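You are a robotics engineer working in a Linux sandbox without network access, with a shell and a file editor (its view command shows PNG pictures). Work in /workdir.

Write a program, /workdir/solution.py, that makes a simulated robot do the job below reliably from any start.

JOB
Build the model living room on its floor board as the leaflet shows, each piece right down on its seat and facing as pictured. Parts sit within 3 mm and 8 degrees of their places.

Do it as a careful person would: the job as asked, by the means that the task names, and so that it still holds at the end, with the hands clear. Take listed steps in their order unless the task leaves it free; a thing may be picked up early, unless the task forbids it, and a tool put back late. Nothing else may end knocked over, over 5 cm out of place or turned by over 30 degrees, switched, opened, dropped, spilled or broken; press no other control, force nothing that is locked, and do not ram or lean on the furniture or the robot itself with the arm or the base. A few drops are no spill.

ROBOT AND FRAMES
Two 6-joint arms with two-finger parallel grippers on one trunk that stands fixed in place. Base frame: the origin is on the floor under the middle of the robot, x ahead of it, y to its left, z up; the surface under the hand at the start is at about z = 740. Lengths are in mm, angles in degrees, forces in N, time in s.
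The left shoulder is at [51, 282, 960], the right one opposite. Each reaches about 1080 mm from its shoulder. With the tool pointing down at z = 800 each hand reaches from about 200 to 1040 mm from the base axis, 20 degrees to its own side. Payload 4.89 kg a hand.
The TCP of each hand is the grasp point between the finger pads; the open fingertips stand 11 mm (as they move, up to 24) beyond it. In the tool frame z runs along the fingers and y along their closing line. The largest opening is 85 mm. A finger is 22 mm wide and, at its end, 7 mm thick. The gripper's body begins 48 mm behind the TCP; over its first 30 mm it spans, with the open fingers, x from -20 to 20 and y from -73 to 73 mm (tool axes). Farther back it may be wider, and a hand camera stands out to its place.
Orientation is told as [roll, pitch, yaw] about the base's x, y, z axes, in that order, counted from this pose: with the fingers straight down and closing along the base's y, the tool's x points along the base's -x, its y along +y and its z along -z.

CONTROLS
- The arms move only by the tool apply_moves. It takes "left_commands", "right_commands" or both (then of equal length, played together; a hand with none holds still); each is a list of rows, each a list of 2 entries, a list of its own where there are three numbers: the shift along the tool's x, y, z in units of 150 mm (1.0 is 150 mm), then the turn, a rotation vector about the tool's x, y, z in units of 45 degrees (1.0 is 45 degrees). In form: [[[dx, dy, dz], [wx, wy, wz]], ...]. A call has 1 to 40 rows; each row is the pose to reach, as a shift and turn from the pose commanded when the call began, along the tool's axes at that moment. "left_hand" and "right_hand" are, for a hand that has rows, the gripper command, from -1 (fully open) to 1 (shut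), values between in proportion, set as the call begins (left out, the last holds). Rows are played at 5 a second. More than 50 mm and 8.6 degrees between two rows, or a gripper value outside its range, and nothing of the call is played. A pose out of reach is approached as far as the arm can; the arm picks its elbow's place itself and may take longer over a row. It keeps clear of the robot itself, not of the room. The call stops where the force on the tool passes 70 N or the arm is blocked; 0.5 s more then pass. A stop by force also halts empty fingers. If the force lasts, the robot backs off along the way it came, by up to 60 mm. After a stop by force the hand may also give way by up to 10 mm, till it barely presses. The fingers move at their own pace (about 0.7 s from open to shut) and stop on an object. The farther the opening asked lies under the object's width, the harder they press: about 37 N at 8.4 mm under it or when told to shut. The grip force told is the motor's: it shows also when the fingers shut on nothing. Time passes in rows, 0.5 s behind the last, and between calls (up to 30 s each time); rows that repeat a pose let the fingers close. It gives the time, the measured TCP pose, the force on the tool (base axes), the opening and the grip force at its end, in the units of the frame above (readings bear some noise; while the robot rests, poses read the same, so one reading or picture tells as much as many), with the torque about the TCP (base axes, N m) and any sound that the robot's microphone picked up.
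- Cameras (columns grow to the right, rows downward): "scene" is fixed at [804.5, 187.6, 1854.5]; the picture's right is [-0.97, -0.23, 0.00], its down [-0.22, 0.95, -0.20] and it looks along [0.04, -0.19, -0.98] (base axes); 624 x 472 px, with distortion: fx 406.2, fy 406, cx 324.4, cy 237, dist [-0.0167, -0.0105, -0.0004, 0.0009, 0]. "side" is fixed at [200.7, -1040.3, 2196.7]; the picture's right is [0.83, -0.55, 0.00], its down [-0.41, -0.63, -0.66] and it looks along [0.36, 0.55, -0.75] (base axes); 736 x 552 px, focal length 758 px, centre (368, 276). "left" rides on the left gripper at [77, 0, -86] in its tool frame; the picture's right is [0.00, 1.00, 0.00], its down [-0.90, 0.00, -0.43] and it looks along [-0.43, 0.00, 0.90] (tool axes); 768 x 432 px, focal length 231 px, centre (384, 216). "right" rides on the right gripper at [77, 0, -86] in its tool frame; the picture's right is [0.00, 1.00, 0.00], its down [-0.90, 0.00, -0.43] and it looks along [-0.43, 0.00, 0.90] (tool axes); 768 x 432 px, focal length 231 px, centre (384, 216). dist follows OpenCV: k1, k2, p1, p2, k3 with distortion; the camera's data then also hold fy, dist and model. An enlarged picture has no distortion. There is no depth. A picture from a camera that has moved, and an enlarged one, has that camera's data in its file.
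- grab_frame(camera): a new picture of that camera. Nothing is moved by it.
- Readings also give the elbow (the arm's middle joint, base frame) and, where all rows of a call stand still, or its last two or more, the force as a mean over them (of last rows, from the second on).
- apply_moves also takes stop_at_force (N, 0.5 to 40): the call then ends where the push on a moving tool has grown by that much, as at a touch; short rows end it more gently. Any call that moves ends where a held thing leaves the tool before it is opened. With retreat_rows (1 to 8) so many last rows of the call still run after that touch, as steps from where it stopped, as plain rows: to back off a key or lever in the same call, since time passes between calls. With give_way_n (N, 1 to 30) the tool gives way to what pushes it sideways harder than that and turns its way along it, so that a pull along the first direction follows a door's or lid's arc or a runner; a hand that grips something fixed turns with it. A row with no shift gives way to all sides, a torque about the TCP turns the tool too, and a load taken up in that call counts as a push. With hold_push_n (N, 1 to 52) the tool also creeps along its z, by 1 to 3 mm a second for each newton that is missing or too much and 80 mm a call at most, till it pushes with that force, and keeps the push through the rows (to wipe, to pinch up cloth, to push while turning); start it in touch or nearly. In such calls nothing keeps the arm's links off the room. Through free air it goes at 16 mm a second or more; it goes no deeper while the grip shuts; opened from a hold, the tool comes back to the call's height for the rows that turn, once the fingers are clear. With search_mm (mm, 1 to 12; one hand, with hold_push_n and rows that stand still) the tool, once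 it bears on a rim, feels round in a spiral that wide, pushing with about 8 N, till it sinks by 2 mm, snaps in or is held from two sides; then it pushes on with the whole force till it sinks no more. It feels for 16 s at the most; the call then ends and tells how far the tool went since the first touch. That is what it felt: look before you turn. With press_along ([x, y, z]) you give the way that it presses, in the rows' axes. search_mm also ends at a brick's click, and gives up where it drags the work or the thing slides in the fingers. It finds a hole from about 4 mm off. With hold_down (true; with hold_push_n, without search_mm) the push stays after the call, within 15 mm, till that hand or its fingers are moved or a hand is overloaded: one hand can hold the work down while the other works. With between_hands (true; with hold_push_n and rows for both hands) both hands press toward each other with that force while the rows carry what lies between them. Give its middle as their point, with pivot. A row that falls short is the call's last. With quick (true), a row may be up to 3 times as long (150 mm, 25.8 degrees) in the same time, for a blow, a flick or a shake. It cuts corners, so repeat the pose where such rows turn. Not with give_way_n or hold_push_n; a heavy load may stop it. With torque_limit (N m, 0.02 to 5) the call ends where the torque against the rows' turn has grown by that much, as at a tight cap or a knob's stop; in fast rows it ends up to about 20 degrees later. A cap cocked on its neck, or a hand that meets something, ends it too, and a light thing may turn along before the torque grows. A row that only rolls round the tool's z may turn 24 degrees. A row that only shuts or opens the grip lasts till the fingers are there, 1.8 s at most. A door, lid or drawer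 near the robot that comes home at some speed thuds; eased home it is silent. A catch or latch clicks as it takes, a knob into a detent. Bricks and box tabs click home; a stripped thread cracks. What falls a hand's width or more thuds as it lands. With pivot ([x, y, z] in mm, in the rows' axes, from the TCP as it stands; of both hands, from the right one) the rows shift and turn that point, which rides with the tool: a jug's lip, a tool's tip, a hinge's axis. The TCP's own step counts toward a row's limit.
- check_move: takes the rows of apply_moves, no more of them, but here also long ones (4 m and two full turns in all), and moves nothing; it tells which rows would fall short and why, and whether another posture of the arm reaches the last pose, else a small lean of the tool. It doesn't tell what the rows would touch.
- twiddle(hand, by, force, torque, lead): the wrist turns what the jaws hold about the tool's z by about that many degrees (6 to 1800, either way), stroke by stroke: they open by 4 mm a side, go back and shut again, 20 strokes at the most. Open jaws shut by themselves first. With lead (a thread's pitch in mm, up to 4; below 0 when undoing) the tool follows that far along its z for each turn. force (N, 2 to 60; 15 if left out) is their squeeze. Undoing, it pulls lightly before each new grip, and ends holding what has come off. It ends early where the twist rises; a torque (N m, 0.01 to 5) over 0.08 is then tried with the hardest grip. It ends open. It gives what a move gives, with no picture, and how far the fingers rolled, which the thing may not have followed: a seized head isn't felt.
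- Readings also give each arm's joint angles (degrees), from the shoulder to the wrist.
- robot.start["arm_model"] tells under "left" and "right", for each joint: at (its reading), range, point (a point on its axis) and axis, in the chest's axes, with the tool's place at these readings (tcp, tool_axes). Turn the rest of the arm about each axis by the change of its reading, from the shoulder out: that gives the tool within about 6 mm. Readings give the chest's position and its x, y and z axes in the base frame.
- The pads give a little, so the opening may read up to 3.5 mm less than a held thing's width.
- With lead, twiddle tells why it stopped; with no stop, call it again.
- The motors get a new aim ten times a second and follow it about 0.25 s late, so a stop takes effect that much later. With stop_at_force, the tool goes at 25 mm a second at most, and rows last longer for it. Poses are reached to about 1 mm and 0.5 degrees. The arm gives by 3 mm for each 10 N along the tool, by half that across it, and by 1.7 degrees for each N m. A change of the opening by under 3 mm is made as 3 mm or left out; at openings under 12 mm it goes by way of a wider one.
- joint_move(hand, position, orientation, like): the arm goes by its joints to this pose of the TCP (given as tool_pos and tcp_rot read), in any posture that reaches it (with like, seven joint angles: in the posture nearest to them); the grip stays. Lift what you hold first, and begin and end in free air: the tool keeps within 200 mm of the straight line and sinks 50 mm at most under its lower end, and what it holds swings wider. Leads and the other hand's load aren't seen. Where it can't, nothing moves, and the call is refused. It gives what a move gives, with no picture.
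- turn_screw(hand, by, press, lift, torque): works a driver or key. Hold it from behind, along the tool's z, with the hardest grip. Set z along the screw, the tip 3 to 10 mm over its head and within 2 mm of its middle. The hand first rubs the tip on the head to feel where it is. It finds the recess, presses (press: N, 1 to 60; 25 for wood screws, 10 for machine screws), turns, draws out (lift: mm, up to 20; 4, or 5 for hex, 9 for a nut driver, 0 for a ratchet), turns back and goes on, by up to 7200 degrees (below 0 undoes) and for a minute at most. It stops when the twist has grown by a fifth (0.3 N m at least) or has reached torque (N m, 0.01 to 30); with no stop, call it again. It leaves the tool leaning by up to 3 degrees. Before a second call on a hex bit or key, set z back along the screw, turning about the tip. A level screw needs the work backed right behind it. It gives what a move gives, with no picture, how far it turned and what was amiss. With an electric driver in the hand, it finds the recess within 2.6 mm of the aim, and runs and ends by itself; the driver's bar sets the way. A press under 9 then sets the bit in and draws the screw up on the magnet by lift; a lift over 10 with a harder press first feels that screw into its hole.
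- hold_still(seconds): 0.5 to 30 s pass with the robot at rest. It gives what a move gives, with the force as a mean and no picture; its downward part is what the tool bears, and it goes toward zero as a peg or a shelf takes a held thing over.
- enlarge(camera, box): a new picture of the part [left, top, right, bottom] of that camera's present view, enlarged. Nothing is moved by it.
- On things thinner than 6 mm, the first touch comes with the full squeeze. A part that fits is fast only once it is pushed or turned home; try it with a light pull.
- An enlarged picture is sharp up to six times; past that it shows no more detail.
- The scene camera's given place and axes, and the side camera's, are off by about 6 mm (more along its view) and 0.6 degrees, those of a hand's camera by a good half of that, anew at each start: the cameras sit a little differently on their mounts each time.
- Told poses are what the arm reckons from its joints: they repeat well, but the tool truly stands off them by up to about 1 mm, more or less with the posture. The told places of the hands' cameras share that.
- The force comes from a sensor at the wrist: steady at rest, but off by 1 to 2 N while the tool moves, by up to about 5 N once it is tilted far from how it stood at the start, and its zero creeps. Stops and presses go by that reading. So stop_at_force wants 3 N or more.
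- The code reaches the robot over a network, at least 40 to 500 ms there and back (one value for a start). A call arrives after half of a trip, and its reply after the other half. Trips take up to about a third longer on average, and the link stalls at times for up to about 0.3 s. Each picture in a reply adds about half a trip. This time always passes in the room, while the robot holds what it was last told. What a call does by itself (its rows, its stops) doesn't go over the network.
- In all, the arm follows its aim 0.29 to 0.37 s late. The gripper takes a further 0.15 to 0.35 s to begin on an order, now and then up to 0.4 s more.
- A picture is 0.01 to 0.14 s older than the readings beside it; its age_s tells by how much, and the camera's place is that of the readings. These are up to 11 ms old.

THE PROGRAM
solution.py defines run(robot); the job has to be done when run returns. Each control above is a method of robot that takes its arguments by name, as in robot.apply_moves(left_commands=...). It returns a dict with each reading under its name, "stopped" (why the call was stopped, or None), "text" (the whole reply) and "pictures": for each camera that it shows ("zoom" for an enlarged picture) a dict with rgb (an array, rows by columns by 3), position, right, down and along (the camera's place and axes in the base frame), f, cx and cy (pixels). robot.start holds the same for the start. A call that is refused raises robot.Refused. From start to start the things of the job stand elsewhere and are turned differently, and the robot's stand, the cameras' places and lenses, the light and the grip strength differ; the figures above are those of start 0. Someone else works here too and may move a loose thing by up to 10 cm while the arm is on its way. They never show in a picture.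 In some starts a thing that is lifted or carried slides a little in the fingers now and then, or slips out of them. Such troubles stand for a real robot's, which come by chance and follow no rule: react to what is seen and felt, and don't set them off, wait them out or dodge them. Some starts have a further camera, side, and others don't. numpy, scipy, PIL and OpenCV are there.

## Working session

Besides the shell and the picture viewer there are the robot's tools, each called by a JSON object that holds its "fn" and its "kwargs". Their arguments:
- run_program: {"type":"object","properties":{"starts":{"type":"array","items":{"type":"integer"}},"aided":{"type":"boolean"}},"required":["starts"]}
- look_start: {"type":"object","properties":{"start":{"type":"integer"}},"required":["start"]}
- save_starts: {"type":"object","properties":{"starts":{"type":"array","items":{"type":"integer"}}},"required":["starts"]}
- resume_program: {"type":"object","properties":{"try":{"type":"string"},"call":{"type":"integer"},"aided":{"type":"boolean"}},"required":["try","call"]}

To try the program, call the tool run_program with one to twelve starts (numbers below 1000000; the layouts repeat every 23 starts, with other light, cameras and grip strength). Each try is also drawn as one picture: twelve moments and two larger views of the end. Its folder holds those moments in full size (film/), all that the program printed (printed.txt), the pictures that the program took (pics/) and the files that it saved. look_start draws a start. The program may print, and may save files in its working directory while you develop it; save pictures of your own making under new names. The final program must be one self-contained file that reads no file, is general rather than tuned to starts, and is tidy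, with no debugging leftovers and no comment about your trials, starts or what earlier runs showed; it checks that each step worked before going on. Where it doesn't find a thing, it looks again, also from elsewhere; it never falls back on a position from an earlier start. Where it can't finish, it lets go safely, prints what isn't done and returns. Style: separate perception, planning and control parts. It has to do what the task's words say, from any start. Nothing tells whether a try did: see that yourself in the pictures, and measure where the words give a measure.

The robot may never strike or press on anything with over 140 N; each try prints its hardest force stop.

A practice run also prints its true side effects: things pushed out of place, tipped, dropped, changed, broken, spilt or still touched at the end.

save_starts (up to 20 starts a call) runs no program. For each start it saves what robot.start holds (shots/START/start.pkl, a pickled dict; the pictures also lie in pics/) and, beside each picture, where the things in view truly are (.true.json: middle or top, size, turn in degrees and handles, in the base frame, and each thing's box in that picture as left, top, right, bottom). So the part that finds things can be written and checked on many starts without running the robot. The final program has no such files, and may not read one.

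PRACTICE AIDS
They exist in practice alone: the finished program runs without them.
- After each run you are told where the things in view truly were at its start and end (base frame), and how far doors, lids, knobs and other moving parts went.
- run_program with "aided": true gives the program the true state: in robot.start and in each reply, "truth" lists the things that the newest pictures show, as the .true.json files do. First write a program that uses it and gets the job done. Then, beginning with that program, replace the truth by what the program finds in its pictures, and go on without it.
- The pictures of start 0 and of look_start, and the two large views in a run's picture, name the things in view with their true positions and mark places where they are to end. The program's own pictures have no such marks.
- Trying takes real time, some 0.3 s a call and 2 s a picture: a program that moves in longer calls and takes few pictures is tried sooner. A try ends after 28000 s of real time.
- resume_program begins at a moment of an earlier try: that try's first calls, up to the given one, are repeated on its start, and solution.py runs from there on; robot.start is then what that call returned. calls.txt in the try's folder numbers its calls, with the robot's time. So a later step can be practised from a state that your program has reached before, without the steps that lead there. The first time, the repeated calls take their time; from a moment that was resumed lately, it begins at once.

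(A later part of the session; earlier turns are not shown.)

View /workdir/tmp/a.png

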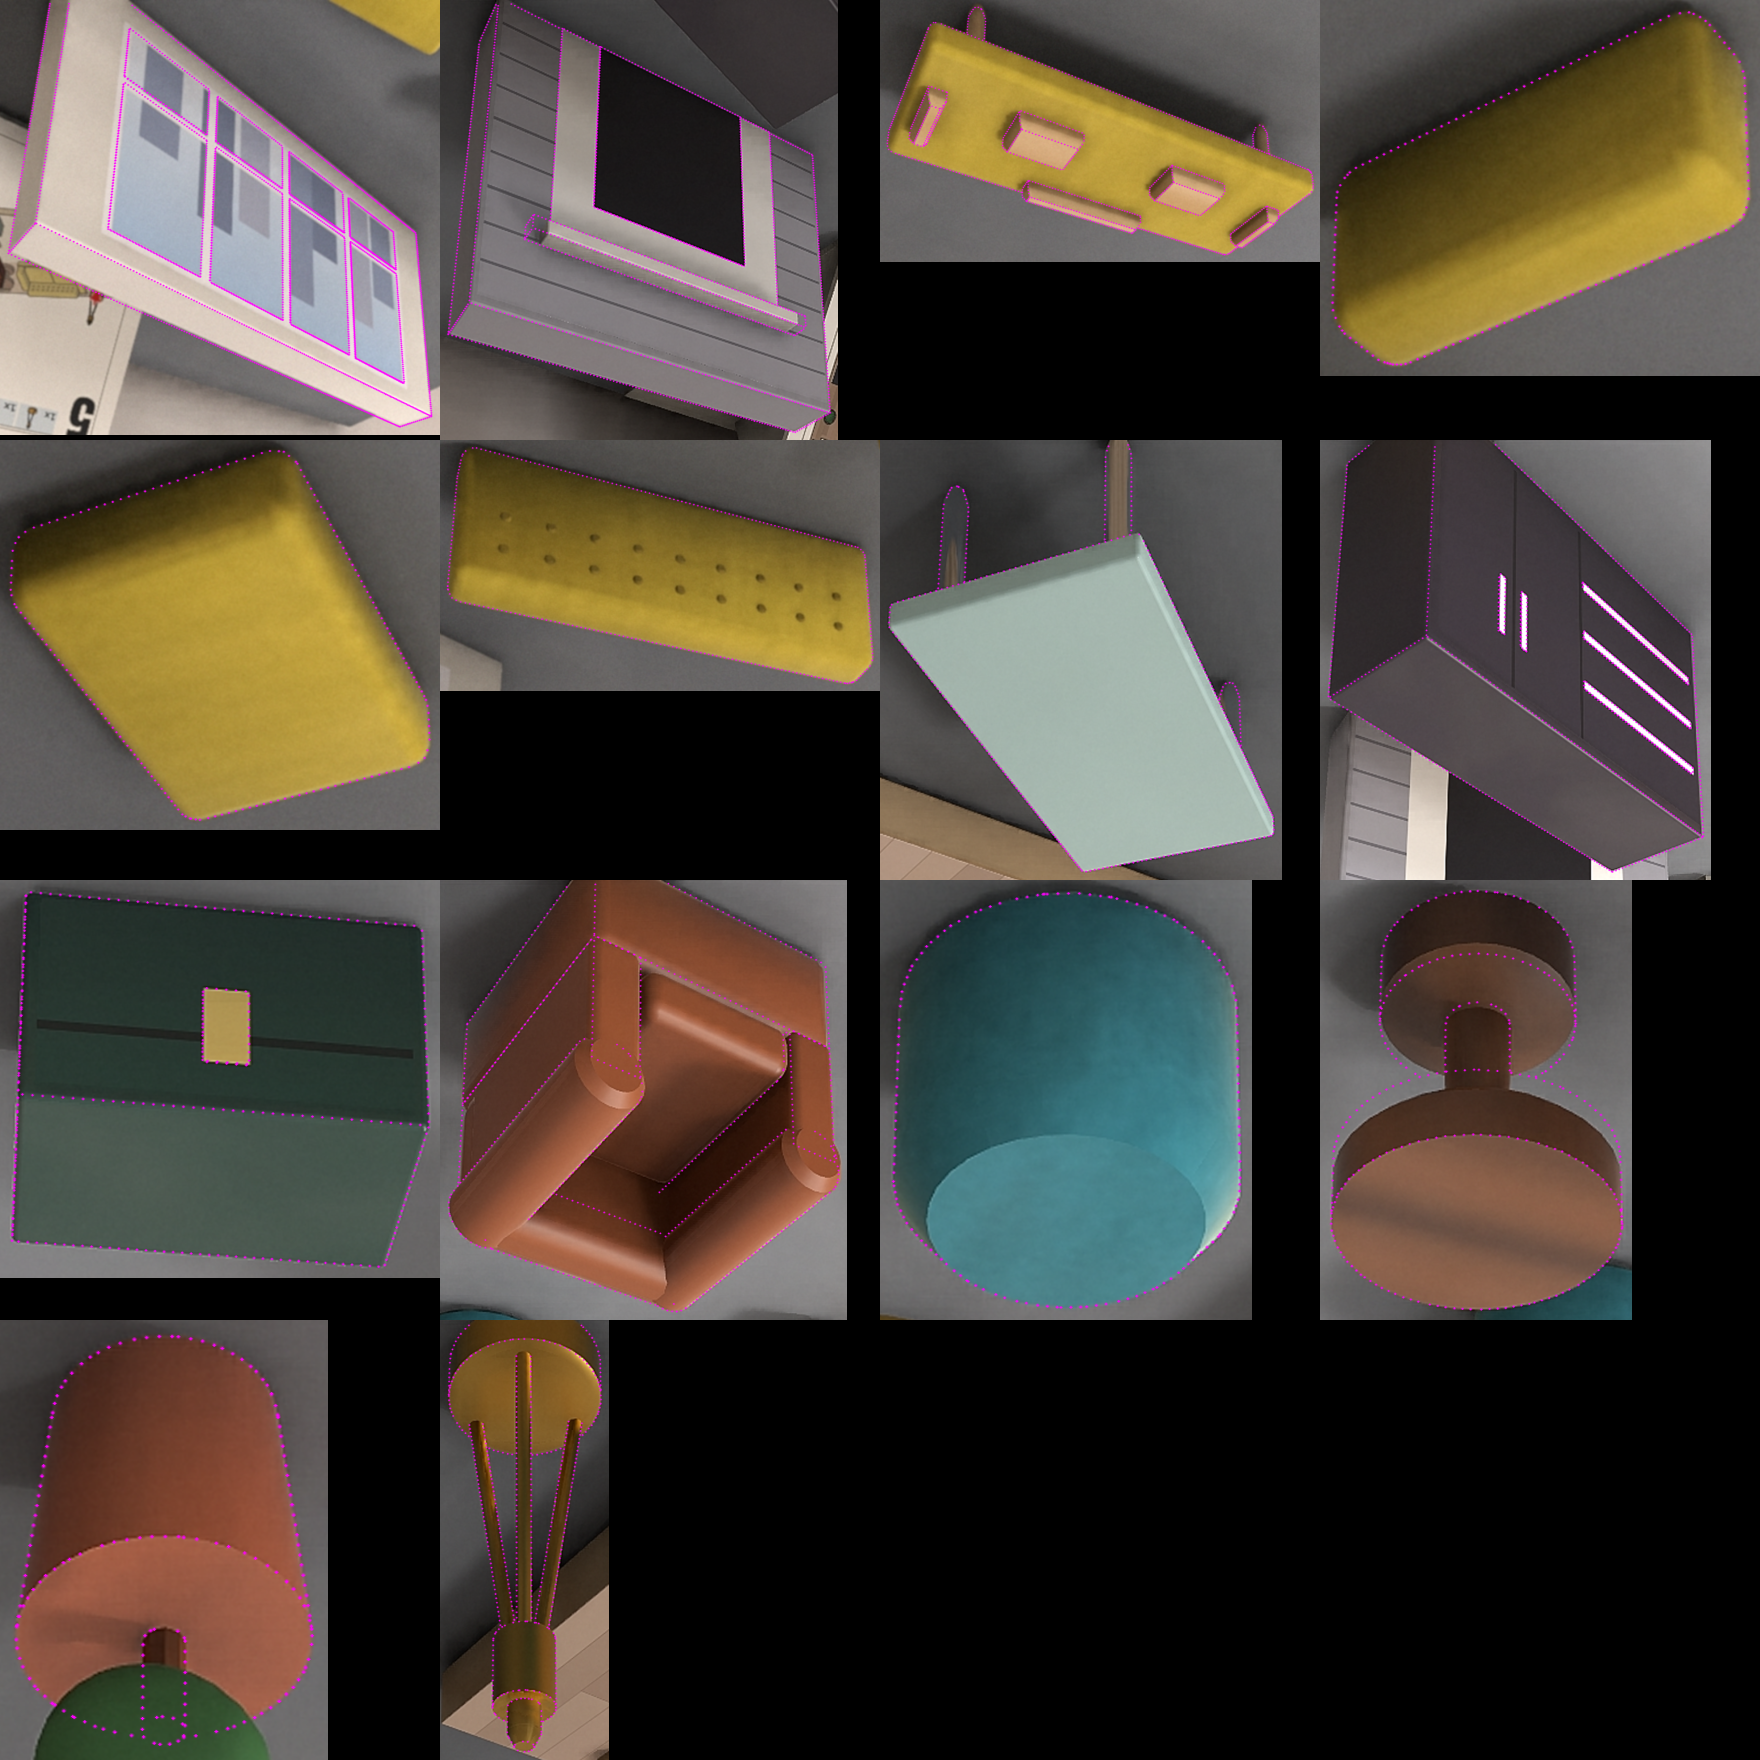

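```bash
cd /workdir && ls -la . src dev tmp | head -150 && cat src/p1_geometry.py
```

```text
.:
total 52
drwxr-xr-x  9 agent agent 4096 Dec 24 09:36 .
drwxr-xr-x 22 root  root  4096 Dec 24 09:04 ..
drwxr-xr-x  2 agent agent 4096 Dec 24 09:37 dev
-rw-r--r--  1 agent agent  724 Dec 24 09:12 mont.py
drwxr-xr-x  2 agent agent 4096 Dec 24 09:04 pics
drwxr-xr-x 10 agent agent 4096 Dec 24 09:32 runs
drwxr-xr-x 28 agent agent 4096 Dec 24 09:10 shots
-rw-r--r--  1 agent agent 6293 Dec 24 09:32 solution.py
drwxr-xr-x  2 agent agent 4096 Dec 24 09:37 src
drwxr-xr-x  3 agent agent 4096 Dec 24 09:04 start0
drwxr-xr-x  2 agent agent 4096 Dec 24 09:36 tmp
-rw-r--r--  1 agent agent 1189 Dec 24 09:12 util.py

dev:
total 64
drwxr-xr-x 2 agent agent 4096 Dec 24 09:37 .
drwxr-xr-x 9 agent agent 4096 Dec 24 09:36 ..
-rw-r--r-- 1 agent agent  758 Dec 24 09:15 b2.py
-rw-r--r-- 1 agent agent 2530 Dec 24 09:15 ba.py
-rw-r--r-- 1 agent agent 3544 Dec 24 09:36 cal0.py
-rw-r--r-- 1 agent agent 1167 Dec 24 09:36 d1.py
-rw-r--r-- 1 agent agent 6625 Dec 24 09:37 dims.py
-rw-r--r-- 1 agent agent 1601 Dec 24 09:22 g1.py
-rw-r--r-- 1 agent agent 4737 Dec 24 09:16 kin.py
-rw-r--r-- 1 agent agent 1241 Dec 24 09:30 r1.py
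-rw-r--r-- 1 agent agent  842 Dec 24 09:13 t1.py
-rw-r--r-- 1 agent agent 2130 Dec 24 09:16 t2.py
-rw-r--r-- 1 agent agent  494 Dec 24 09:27 t3.py
-rw-r--r-- 1 agent agent 1556 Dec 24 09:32 t4.py

src:
total 36
drwxr-xr-x 2 agent agent 4096 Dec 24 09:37 .
drwxr-xr-x 9 agent agent 4096 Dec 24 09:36 ..
-rw-r--r-- 1 agent agent 7160 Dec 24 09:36 p1_geometry.py
-rw-r--r-- 1 agent agent 4872 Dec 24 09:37 p3_robot.py
-rw-r--r-- 1 agent agent 8821 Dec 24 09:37 p4a_view.py

tmp:
total 169408
drwxr-xr-x 2 agent agent     4096 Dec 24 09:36 .
drwxr-xr-x 9 agent agent     4096 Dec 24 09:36 ..
-rw-r--r-- 1 agent agent   430535 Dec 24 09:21 0_grip85.png
-rw-r--r-- 1 agent agent   386174 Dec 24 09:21 10_own30.png
-rw-r--r-- 1 agent agent   393647 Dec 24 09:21 11_own20.png
-rw-r--r-- 1 agent agent   394234 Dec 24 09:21 12_own14.png
-rw-r--r-- 1 agent agent   392778 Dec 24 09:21 13_own0.png
-rw-r--r-- 1 agent agent   383597 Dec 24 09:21 14_coffee.png
-rw-r--r-- 1 agent agent   392922 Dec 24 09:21 15_coffee.png
-rw-r--r-- 1 agent agent   323987 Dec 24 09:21 16_coffeeown.png
-rw-r--r-- 1 agent agent   350167 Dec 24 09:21 17_pouffe.png
-rw-r--r-- 1 agent agent   348693 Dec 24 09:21 18_pouffe.png
-rw-r--r-- 1 agent agent   348480 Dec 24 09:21 19_pouffeown.png
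-rw-r--r-- 1 agent agent   432416 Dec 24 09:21 1_grip40.png
-rw-r--r-- 1 agent agent   351721 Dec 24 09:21 20_chair.png
-rw-r--r-- 1 agent agent   343445 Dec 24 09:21 21_chair.png
-rw-r--r-- 1 agent agent   322170 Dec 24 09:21 22_chairown.png
-rw-r--r-- 1 agent agent   354024 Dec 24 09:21 23_shade.png
-rw-r--r-- 1 agent agent   344426 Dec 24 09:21 24_shade.png
-rw-r--r-- 1 agent agent   346885 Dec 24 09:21 25_shadeown.png
-rw-r--r-- 1 agent agent   350212 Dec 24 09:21 26_side.png
-rw-r--r-- 1 agent agent   343447 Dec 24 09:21 27_side.png
-rw-r--r-- 1 agent agent   348670 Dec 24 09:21 28_sideown.png
-rw-r--r-- 1 agent agent   368158 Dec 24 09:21 29_base.png
-rw-r--r-- 1 agent agent   431154 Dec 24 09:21 2_grip0.png
-rw-r--r-- 1 agent agent   391720 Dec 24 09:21 30_base.png
-rw-r--r-- 1 agent agent   361026 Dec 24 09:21 31_baseown.png
-rw-r--r-- 1 agent agent   365692 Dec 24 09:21 32_cushion.png
-rw-r--r-- 1 agent agent   347978 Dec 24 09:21 33_cushion.png
-rw-r--r-- 1 agent agent   355359 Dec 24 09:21 34_cushionown.png
-rw-r--r-- 1 agent agent   375103 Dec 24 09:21 35_arm.png
-rw-r--r-- 1 agent agent   349682 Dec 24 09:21 36_arm.png
-rw-r--r-- 1 agent agent   336686 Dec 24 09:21 37_armown.png
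-rw-r--r-- 1 agent agent   365090 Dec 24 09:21 3_grip85.png
-rw-r--r-- 1 agent agent   367867 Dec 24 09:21 4_grip40.png
-rw-r--r-- 1 agent agent   365975 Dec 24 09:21 5_grip0.png
-rw-r--r-- 1 agent agent   385892 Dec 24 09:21 6_own85.png
-rw-r--r-- 1 agent agent   391183 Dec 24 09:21 7_own70.png
-rw-r--r-- 1 agent agent   387697 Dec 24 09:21 8_own58.png
-rw-r--r-- 1 agent agent   393767 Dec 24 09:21 9_own42.png
-rw-r--r-- 1 agent agent  2315631 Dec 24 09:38 a.png
-rw-r--r-- 1 agent agent  3595421 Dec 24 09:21 b.png
-rw-r--r-- 1 agent agent 28307036 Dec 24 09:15 cams4.pkl
-rw-r--r-- 1 agent agent 57193363 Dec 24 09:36 close18.pkl
-rw-r--r-- 1 agent agent 57193360 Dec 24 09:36 close2.pkl
-rw-r--r-- 1 agent agent  3890796 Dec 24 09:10 m0.png
-rw-r--r-- 1 agent agent  3508684 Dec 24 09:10 m1.png
-rw-r--r-- 1 agent agent  3340194 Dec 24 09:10 m2.png
"""Builds the model living room on its floor board.

Sections: geometry, the kit, the robot's model, perception, planning, control, the job.
Lengths are in mm and angles in degrees; poses are 4 x 4 matrices in the base frame.
"""
import itertools
from collections import namedtuple

import cv2
import numpy as np
from scipy import ndimage
from scipy.optimize import least_squares
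from scipy.spatial import ConvexHull
from scipy.spatial.transform import Rotation

# ======================================================================================
# Geometry
# ======================================================================================

X, Y, Z = np.eye(3)


def unit(v):
    v = np.asarray(v, float)
    return v / np.maximum(np.linalg.norm(v, axis=-1, keepdims=True), 1e-12)


def pose(position=(0, 0, 0), axes=np.eye(3)):
    out = np.eye(4)
    out[:3, :3], out[:3, 3] = axes, position
    return out


def shift(x=0.0, y=0.0, z=0.0):
    return pose((x, y, z))


def motion(twist, about=(0, 0, 0)):
    """The motion made of a shift twist[:3] and a rotation vector twist[3:] about a point."""
    axes = Rotation.from_rotvec(twist[3:], degrees=True).as_matrix()
    return pose(np.add(twist[:3], about) - axes @ about, axes)


def turn(axis, angle, about=(0, 0, 0)):
    return motion(np.r_[0, 0, 0, unit(axis) * angle], about)


def inverse(frame):
    return pose(-frame[:3, :3].T @ frame[:3, 3], frame[:3, :3].T)


def apply(frame, points):
    return np.asarray(points, float) @ frame[:3, :3].T + frame[:3, 3]


def turn_between(a, b):
    """The rotation vector, in base axes, that takes pose a to pose b."""
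    return Rotation.from_matrix(b[:3, :3] @ a[:3, :3].T).as_rotvec(degrees=True)


def angle_between(a, b):
    cosine = (np.sum(a[:3, :3] * b[:3, :3]) - 1) / 2
    return np.degrees(np.arccos(np.clip(cosine, -1, 1)))


def swing(start, end, about=(0, 0, 0)):
    """The least rotation that takes one direction to another."""
    start, end = unit(start), unit(end)
    axis = np.cross(start, end)
    if np.linalg.norm(axis) < 1e-6:
        axis = np.cross(start, X if abs(start[0]) < 0.9 else Y)
    return turn(axis, np.degrees(np.arccos(np.clip(start @ end, -1, 1))), about)


def heading(vector):
    return np.degrees(np.arctan2(vector[1], vector[0]))


def wrap(angle):
    return (angle + 180) % 360 - 180


def line(a, b, step=45.0, step_angle=8.0):
    """Evenly spaced poses from a (left out) to b."""
    twist = np.r_[b[:3, 3] - a[:3, 3], turn_between(a, b)]
    count = max(np.linalg.norm(twist[:3]) / step, np.linalg.norm(twist[3:]) / step_angle, 1)
    count = int(np.ceil(count))
    return [motion(twist * k / count, a[:3, 3]) @ a for k in range(1, count + 1)]


class Solid:
    """A convex body, given by its corners, with a paint name."""

    def __init__(self, corners, paint=None):
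        hull = ConvexHull(corners)
        self.paint, self.volume = paint, hull.volume
        self.corners = hull.points[hull.vertices]
        self.triangles, self.normals = hull.points[hull.simplices], hull.equations[:, :3]
        self.planes = np.unique(np.round(hull.equations, 5) + 0.0, axis=0)
        face, corner = np.nonzero(hull.neighbors > np.arange(len(self.normals))[:, None])
        sides = self.normals[np.c_[face, hull.neighbors[face, corner]]]
        ends = self.triangles[face[:, None], (corner[:, None] + [1, 2]) % 3]
        real = np.sum(sides[:, 0] * sides[:, 1], axis=1) < 0.99999
        self.edges, self.edge_sides = ends[real], sides[real]
        self.middle = (self.corners.min(0) + self.corners.max(0)) / 2
        self.radius = np.linalg.norm(self.corners - self.middle, axis=1).max()

    def distance(self, points):
        """About how far the points lie outside (below zero: inside)."""
        return (points @ self.planes[:, :3].T + self.planes[:, 3]).max(axis=-1)

    def hides(self, eye, points, grown=-0.05):
        """Which points the body, grown by a margin, hides from the eye."""
        rays = points - eye
        hidden = np.zeros(len(points), bool)
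        miss = np.linalg.norm(np.cross(unit(rays), self.middle - eye), axis=1)
        near = miss < self.radius + 2 * abs(grown)
        if near.any():
            height = self.planes[:, :3] @ eye + self.planes[:, 3] - grown
            rate = rays[near] @ self.planes[:, :3].T + 1e-12
            crossing = -height / rate
            enters = np.where(rate < 0, crossing, 0).max(axis=1, initial=0)
            leaves = np.where(rate > 0, crossing, 1).min(axis=1, initial=1)
            hidden[near] = enters < leaves
        return hidden

    def surface(self, spacing):
        """Points spread evenly over the faces, and their normals."""
        a, b, c = self.triangles.transpose(1, 0, 2)
        area = np.cumsum(np.linalg.norm(np.cross(b - a, c - a), axis=1) / 2)
        index = np.arange(max(4, int(area[-1] / spacing ** 2))) + 0.5
        face = np.searchsorted(area, index / len(index) * area[-1])
        share = index[:, None] * [0.7548777, 0.5698403] % 1
        share = np.where(share.sum(axis=1, keepdims=True) > 1, 1 - share, share)
        points = a[face] + share[:, :1] * (b - a)[face] + share[:, 1:] * (c - a)[face]
        return points, self.normals[face]

    def cloud(self, spacing):
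        """Points on the faces, edges and corners, for clearance checks."""
        points = np.vstack([self.corners, along_edges(self.edges, spacing)[0],
                            self.surface(1.5 * spacing)[0]])
        return points[np.unique(np.round(2 * points / spacing), axis=0, return_index=True)[1]]


def along_edges(edges, spacing):
    """Evenly spaced points on a set of line segments, and the directions there."""
    run = edges[:, 1] - edges[:, 0]
    length = np.linalg.norm(run, axis=1)
    total = np.cumsum(length)
    at = np.arange(spacing / 2, length.sum() - 1e-6, spacing)
    edge = np.searchsorted(total, at)
    direction = run[edge] / length[edge, None]
    return edges[edge, 1] - direction * (total[edge] - at)[:, None], direction


def block(xs, ys, zs, paint=None, rounding=0.0):
    """A box over three ranges (a single number: a width about zero), maybe with round edges."""
    spans = np.array([(-s / 2, s / 2) if np.isscalar(s) else sorted(s) for s in (xs, ys, zs)])
    corners = np.array(list(itertools.product(*(spans + [rounding, -rounding]))))
    if rounding:
        ball = unit([d for d in itertools.product((-1, -0.4, 0, 0.4, 1), repeat=3)
                     if np.abs(d).max() == 1 and (0 in d or np.abs(d).min() == 1)])
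        corners = (corners[:, None] + rounding * ball).reshape(-1, 3)
    return Solid(corners, paint)


def lathe(profile, paint=None, at=np.eye(4), sides=32):
    """A turned body with the (radius, height) profile, placed at a pose."""
    angles = np.arange(sides) * 2 * np.pi / sides
    rings = [(r * np.cos(a), r * np.sin(a), z) for r, z in profile for a in angles]
    return Solid(apply(at, rings), paint)


def rod(start, end, radius, paint=None, sides=12):
    run = np.subtract(end, start)
    profile = [(radius, 0), (radius, np.linalg.norm(run))]
    return lathe(profile, paint, pose(start) @ swing(Z, run), sides)
```

```bash
cd /workdir && cat src/p3_robot.py src/p4a_view.py
```

```text
# ======================================================================================
# The robot's model
# ======================================================================================

HANDS = {"left": 1.0, "right": -1.0}
TOOL_DOWN = pose(axes=np.diag([-1.0, 1.0, -1.0]))
CAMERA_MOUNT = shift(76.85, 0, -85.8) @ turn(Y, -25.5) @ turn(Z, 90)
FULL_GAP = 85.0
UPPER_ARM, FOREARM, WRIST_OFFSET, WRIST_LINK, TOOL_LENGTH = 425.0, 392.0, 134.0, 100.0, 242.0
JOINT_RANGE = np.array([(-60, 60), (-60, 108), (0, 155), (-60, 267), (14, 166), (-172, 172)])

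Posture = namedtuple("Posture", "joints slack links")


def shoulder(hand):
    return np.array([60.0, 420.0 * HANDS[hand], 960.0])


def solve_arm(hand, tools):
    """Inverse kinematics, elbow up, for one tool pose or an array of them.

    slack is how much farther the arm could stretch; links are points from elbow to wrist.
    """
    side = HANDS[hand]
    tool_x, tool_z = tools[..., :3, 0], tools[..., :3, 2]
    wrist = tools[..., :3, 3] - TOOL_LENGTH * tool_z - shoulder(hand)
    radius = np.maximum(np.hypot(wrist[..., 0], wrist[..., 1]), WRIST_OFFSET)
    pan = np.arctan2(wrist[..., 1], wrist[..., 0]) + np.arcsin(side * WRIST_OFFSET / radius)
    ahead = np.stack([np.cos(pan), np.sin(pan), 0 * pan], axis=-1)
    across = np.cross(Z, ahead)
    link = unit(np.cross(tool_z, across))
    end = wrist - WRIST_LINK * link
    out, up = np.vecdot(end, ahead), end[..., 2]
    span = np.hypot(out, up)
    elbow = np.arccos(np.clip(
        (span ** 2 - UPPER_ARM ** 2 - FOREARM ** 2) / (2 * UPPER_ARM * FOREARM), -1, 1))
    lift = np.arctan2(out, up) - np.arctan2(FOREARM * np.sin(elbow),
                                            UPPER_ARM + FOREARM * np.cos(elbow))
    joints = [-side * pan, lift, elbow,
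              lift + elbow + np.arctan2(link[..., 2], np.vecdot(link, ahead)),
              np.pi / 2 + side * np.arcsin(np.clip(np.vecdot(tool_z, across), -1, 1)),
              -side * np.arctan2(np.vecdot(np.cross(tool_x, link), tool_z),
                                 -np.vecdot(link, tool_x))]
    bend = UPPER_ARM * (np.sin(lift)[..., None] * ahead + np.cos(lift)[..., None] * Z)
    links = np.stack([bend, end + side * WRIST_OFFSET * across, end, wrist], axis=-2)
    return Posture(np.degrees(np.stack(joints, axis=-1)), UPPER_ARM + FOREARM - span,
                   links + shoulder(hand))


def tool_at(hand, joints):
    """Forward kinematics."""
    side = HANDS[hand]
    pan, lift, elbow, pitch, bend, roll = joints
    return (pose(shoulder(hand)) @ turn(Z, -side * pan) @ turn(Y, lift) @ shift(z=UPPER_ARM)
            @ turn(Y, elbow) @ shift(0, -side * WRIST_OFFSET, FOREARM) @ turn(Y, -pitch)
            @ shift(WRIST_LINK) @ turn(X, side * (bend - 90)) @ TOOL_DOWN
            @ turn(Z, -side * roll) @ shift(z=TOOL_LENGTH))


def in_reach(posture, slack=0.8):
    inside = (posture.joints >= JOINT_RANGE[:, 0]) & (posture.joints <= JOINT_RANGE[:, 1])
    return inside.all(axis=-1) & (posture.slack >= slack)


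def fingertip(gap):
    """How far the fingertips stand beyond the TCP: they swing on a parallelogram."""
    return np.sqrt(57.15 ** 2 - (gap / 2 - 5) ** 2) - 32.5


def hand_boxes(gap, wider=None):
    """The hand as boxes (low, high) in the tool frame, swept from one opening to a wider one."""
    wider = gap if wider is None else wider
    inner, outer, tip, back = gap / 2, wider / 2, fingertip(gap), fingertip(wider)
    finger = np.array([[(-11, inner, back - 40), (11, outer + 7, tip)],
                       [(-8, inner + 7, back - 40), (8, outer + 14, tip - 7)],
                       [(-18, inner + 2, back - 60), (18, outer + 32, tip - 39)],
                       [(-20, inner / 2, -95), (20, 70, tip - 58)]])
    other = finger[:, ::-1] * [-1, -1, 1]
    other[..., 2] = finger[..., 2]
    body = [[(-20, -38, -95), (20, 38, -63)], [(-40, -40, -292), (40, 40, -93)],
            [(-58, -18, -126), (-20, 18, -82)], [(35, -6, -128), (70, 6, -100)],
            [(62, -16, -120), (101, 16, -80)]]
    return np.concatenate([finger, other, body])


def hand_solids(gap):
    """The fingers and the palm in the tool frame, as the hand's own camera sees them."""
    tip, solids = fingertip(gap), [block(42, 76, (-95, -63))]
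    for side in (-1, 1):
        face = side * gap / 2
        knuckle, heel = (face + side * 8.2, tip - 45), (face + side * 26, tip - 51)
        solids += [block(22, (face, face + side * 7), (tip - 38, tip)),
                   block(15, (face + side * 6, face + side * 14), (tip - 42, tip - 6))]
        for ends, width in (((knuckle, (side * 13.2, -77)), 19.5), ((knuckle, heel), 11),
                            ((heel, (side * 61, tip - 94)), 15)):
            pins = [rod((-width, y, z), (width, y, z), 6.5).corners for y, z in ends]
            solids.append(Solid(np.vstack(pins)))
    return solids


# ======================================================================================
# Perception: pictures
# ======================================================================================

# Rows: brightness (played down, as it follows the shading), red-green and yellow-blue.
OPPONENT = np.array([[0.17, 0.17, 0.17], [1.0, -1.0, 0.0], [0.5, 0.5, -1.0]], np.float32)


def told_pose(picture):
    """The camera's pose as given with a picture."""
    axes = np.stack([picture["right"], picture["down"], picture["along"]], axis=1)
    left, _, right = np.linalg.svd(axes)
    return pose(picture["position"], left @ right)


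def sample(image, pixels):
    """The image's values at pixel positions, interpolated."""
    at = np.asarray(pixels, np.float32).reshape(-1, pixels.shape[-2], 2) - 0.5
    values = cv2.remap(image, at, None, cv2.INTER_LINEAR, borderMode=cv2.BORDER_REPLICATE)
    return values.reshape(pixels.shape[:-1] + image.shape[2:])


class View:
    """A picture with its camera's pose, the colour of grey in it, and what blocks the sight."""

    def __init__(self, picture, camera, grey=np.ones(3), screens=()):
        self.rgb = np.asarray(picture["rgb"], np.float32) / np.asarray(grey, np.float32)
        self.focal, self.centre = picture["f"], np.array([picture["cx"], picture["cy"]])
        self.size = np.array(self.rgb.shape[1::-1])
        self.camera, self.eye = camera, camera[:3, 3]
        self.screens = list(screens)
        self._smooth, self._slopes, self._likeness = {}, {}, {}

    def project(self, points):
        local = (points - self.eye) @ self.camera[:3, :3]
        return self.centre + self.focal * local[..., :2] / np.maximum(local[..., 2:], 1.0)

    def pixel_size(self, points):
        return np.maximum((points - self.eye) @ self.camera[:3, 2], 1.0) / self.focal

    def rays(self, pixels):
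        """Directions in the camera's own axes, one unit long along its view."""
        return np.c_[(pixels - self.centre) / self.focal, np.ones(len(pixels))]

    def on_level(self, pixels, height):
        rays = self.rays(pixels) @ self.camera[:3, :3].T
        return self.eye + rays * (height - self.eye[2]) / np.minimum(rays[:, 2:], -1e-3)

    def contains(self, points, border=3):
        pixels = self.project(points)
        return ((pixels > border) & (pixels < self.size - border)).all(axis=-1)

    def sees(self, points, others=()):
        """Which points are in the picture and not behind the robot or the other bodies."""
        seen = self.contains(points)
        for solids, frame in [*self.screens, *others]:
            back = inverse(frame)
            eye, local = apply(back, self.eye), apply(back, points)
            for solid in solids:
                seen &= ~solid.hides(eye, local, grown=0.8)
        return seen

    def smooth(self, blur):
        if blur not in self._smooth:
            self._smooth[blur] = cv2.GaussianBlur(self.rgb @ OPPONENT.T, (0, 0), blur)
        return self._smooth[blur]

    def slopes(self, blur):
        """Edge directions as doubled angles, with a length near 1 at any distinct edge."""
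        if blur not in self._slopes:
            image = cv2.GaussianBlur(np.log(self.rgb + 25) @ OPPONENT.T, (0, 0), blur)
            du, dv = (cv2.Sobel(image, cv2.CV_32F, *order, scale=blur / 8)
                      for order in ((1, 0), (0, 1)))
            uu, vv, uv = (du * du).sum(2), (dv * dv).sum(2), (du * dv).sum(2)
            width = 2 * int(np.ceil(2 * blur)) + 1
            peak = cv2.dilate(uu + vv, np.ones((width, width), np.uint8))
            scale = np.sqrt((uu + vv + 1e-4) * (peak + 1e-4))
            self._slopes[blur] = np.dstack([uu - vv, 2 * uv]) / scale[..., None]
        return self._slopes[blur]

    def likeness(self, paint):
        """How much each pixel looks like a paint, from 0 to 1."""
        if paint not in self._likeness:
            bright, red, yellow = cv2.split(self.smooth(1.0))
            bright = bright / OPPONENT[0].sum() + 8
            self._likeness[paint] = PAINTS[paint].likeness(bright, red / bright, yellow / bright)
        return self._likeness[paint]


# ======================================================================================
# Perception: fitting a part's model to pictures
# ======================================================================================

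Fit = namedtuple("Fit", "pose support seen")


def outline(part, frame, view, spacing, others=()):
    """Points on the part's visible contours and creases and their directions, in its frame."""
    eye = apply(inverse(frame), view.eye)
    facing = np.einsum("esk,ek->es", part.edge_sides, eye - part.edges[:, 0]) > 0
    drawn = (facing[:, 0] != facing[:, 1]) | (facing[:, 0] & part.sharp)
    points, directions = along_edges(part.edges[drawn], spacing)
    seen = part.shows(eye, points) & view.sees(apply(frame, points), others)
    return points[seen], directions[seen]


def picture_normals(view, points, directions):
    pixels = view.project(points)
    run = unit(view.project(points + 0.5 * directions) - pixels)
    return pixels, np.stack([-run[..., 1], run[..., 0]], axis=-1)


def nearest_edges(view, pixels, normals, reach):
    """How many pixels along each normal the likeliest edge lies, and how distinct it is."""
    stride = max(0.5, reach / 12)
    steps = np.arange(-np.ceil(reach / stride) - 2, np.ceil(reach / stride) + 3) * stride
    lines = pixels[:, None] + steps[:, None] * normals[:, None]
    sideways = (normals[:, ::-1] * [1, -1])[:, None]
    image = view.smooth(0.8 if stride < 1 else 1.5)
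    profile = sum(sample(image, lines + k * sideways) for k in (-2, 0, 2)) / 3
    slope = np.linalg.norm(profile[:, 2:] - profile[:, :-2], axis=2) / (2 * stride)
    before, middle, after = slope[:, :-2], slope[:, 1:-1], slope[:, 2:]
    steps = steps[2:-2]
    merit = middle * ((middle >= before) & (middle > after)) * np.exp(-1.5 * (steps / reach) ** 2)
    best = (np.arange(len(pixels)), merit.argmax(axis=1))
    bend = np.maximum(2 * middle[best] - before[best] - after[best], 1e-6)
    offsets = steps[best[1]] + stride * np.clip((after[best] - before[best]) / (2 * bend), -1, 1)
    strength = middle[best] * (merit[best] > 0)
    return offsets, strength ** 2 / (strength ** 2 + 1.2 ** 2)


def edge_equations(view, points, directions, pivot, reach):
    """Per point: how a small motion about the pivot moves it across its edge, the way (mm) to
    the edge in the picture, that edge's distinctness, and the size of a pixel there."""
    pixels, normals = picture_normals(view, points, directions)
    size = view.pixel_size(points)
    offsets, distinct = nearest_edges(view, pixels, normals, max(2.5, reach / np.median(size)))
    depthwise = -np.vecdot(normals, view.rays(pixels)[:, :2])
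    across = np.c_[normals, depthwise] @ view.camera[:3, :3].T
    rows = np.c_[across, np.radians(np.cross(points - pivot, across))]
    return rows, offsets * size, distinct, size


def fit_part(part, start, views, spread, axes=np.eye(3), reach=3.0, others=()):
    """Moves the model till its edges lie on the pictures' edges.

    spread tells how far the pose may be off along and about the given axes. In the result,
    support is the share of the outline that lies on edges and seen is the outline's length.
    """
    basis = np.kron(np.eye(2), axes) * spread
    pivot, state, frame = apply(start, part.middle), np.zeros(6), start
    spacing = np.clip(part.radius / 30, 0.8, 2.5)
    for stage in (reach, reach / 2, min(reach / 3, 0.8)):
        outlines = [(view, *outline(part, frame, view, spacing, others)) for view in views]
        outlines = [entry for entry in outlines if len(entry[1]) >= 10]
        if not outlines:
            return Fit(frame, 0.0, 0.0)
        for _ in range(3):
            equations = [edge_equations(view, apply(frame, points), directions @ frame[:3, :3].T,
                                        apply(frame, part.middle), stage)
                         for view, points, directions in outlines]
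            rows, offsets, distinct, size = (np.concatenate(e) for e in zip(*equations))
            rows, noise = rows @ basis, 0.1 + 0.4 * size
            step = np.zeros(6)
            for scale in (stage, stage / 2, stage / 4):
                misfit = (offsets - rows @ step) / np.maximum(noise, scale)
                weight = distinct / (1 + misfit ** 2) ** 2 * spacing / (12 * noise ** 2)
                step = np.linalg.solve((rows.T * weight) @ rows + np.eye(6),
                                       (rows.T * weight) @ offsets - state)
            state += step
            frame = motion(basis @ state, pivot) @ start
    on_edge = (np.abs(offsets - rows @ step) < 0.3 + 0.7 * size) & (distinct > 0.25)
    return Fit(frame, on_edge.mean(), spacing * len(on_edge))
```

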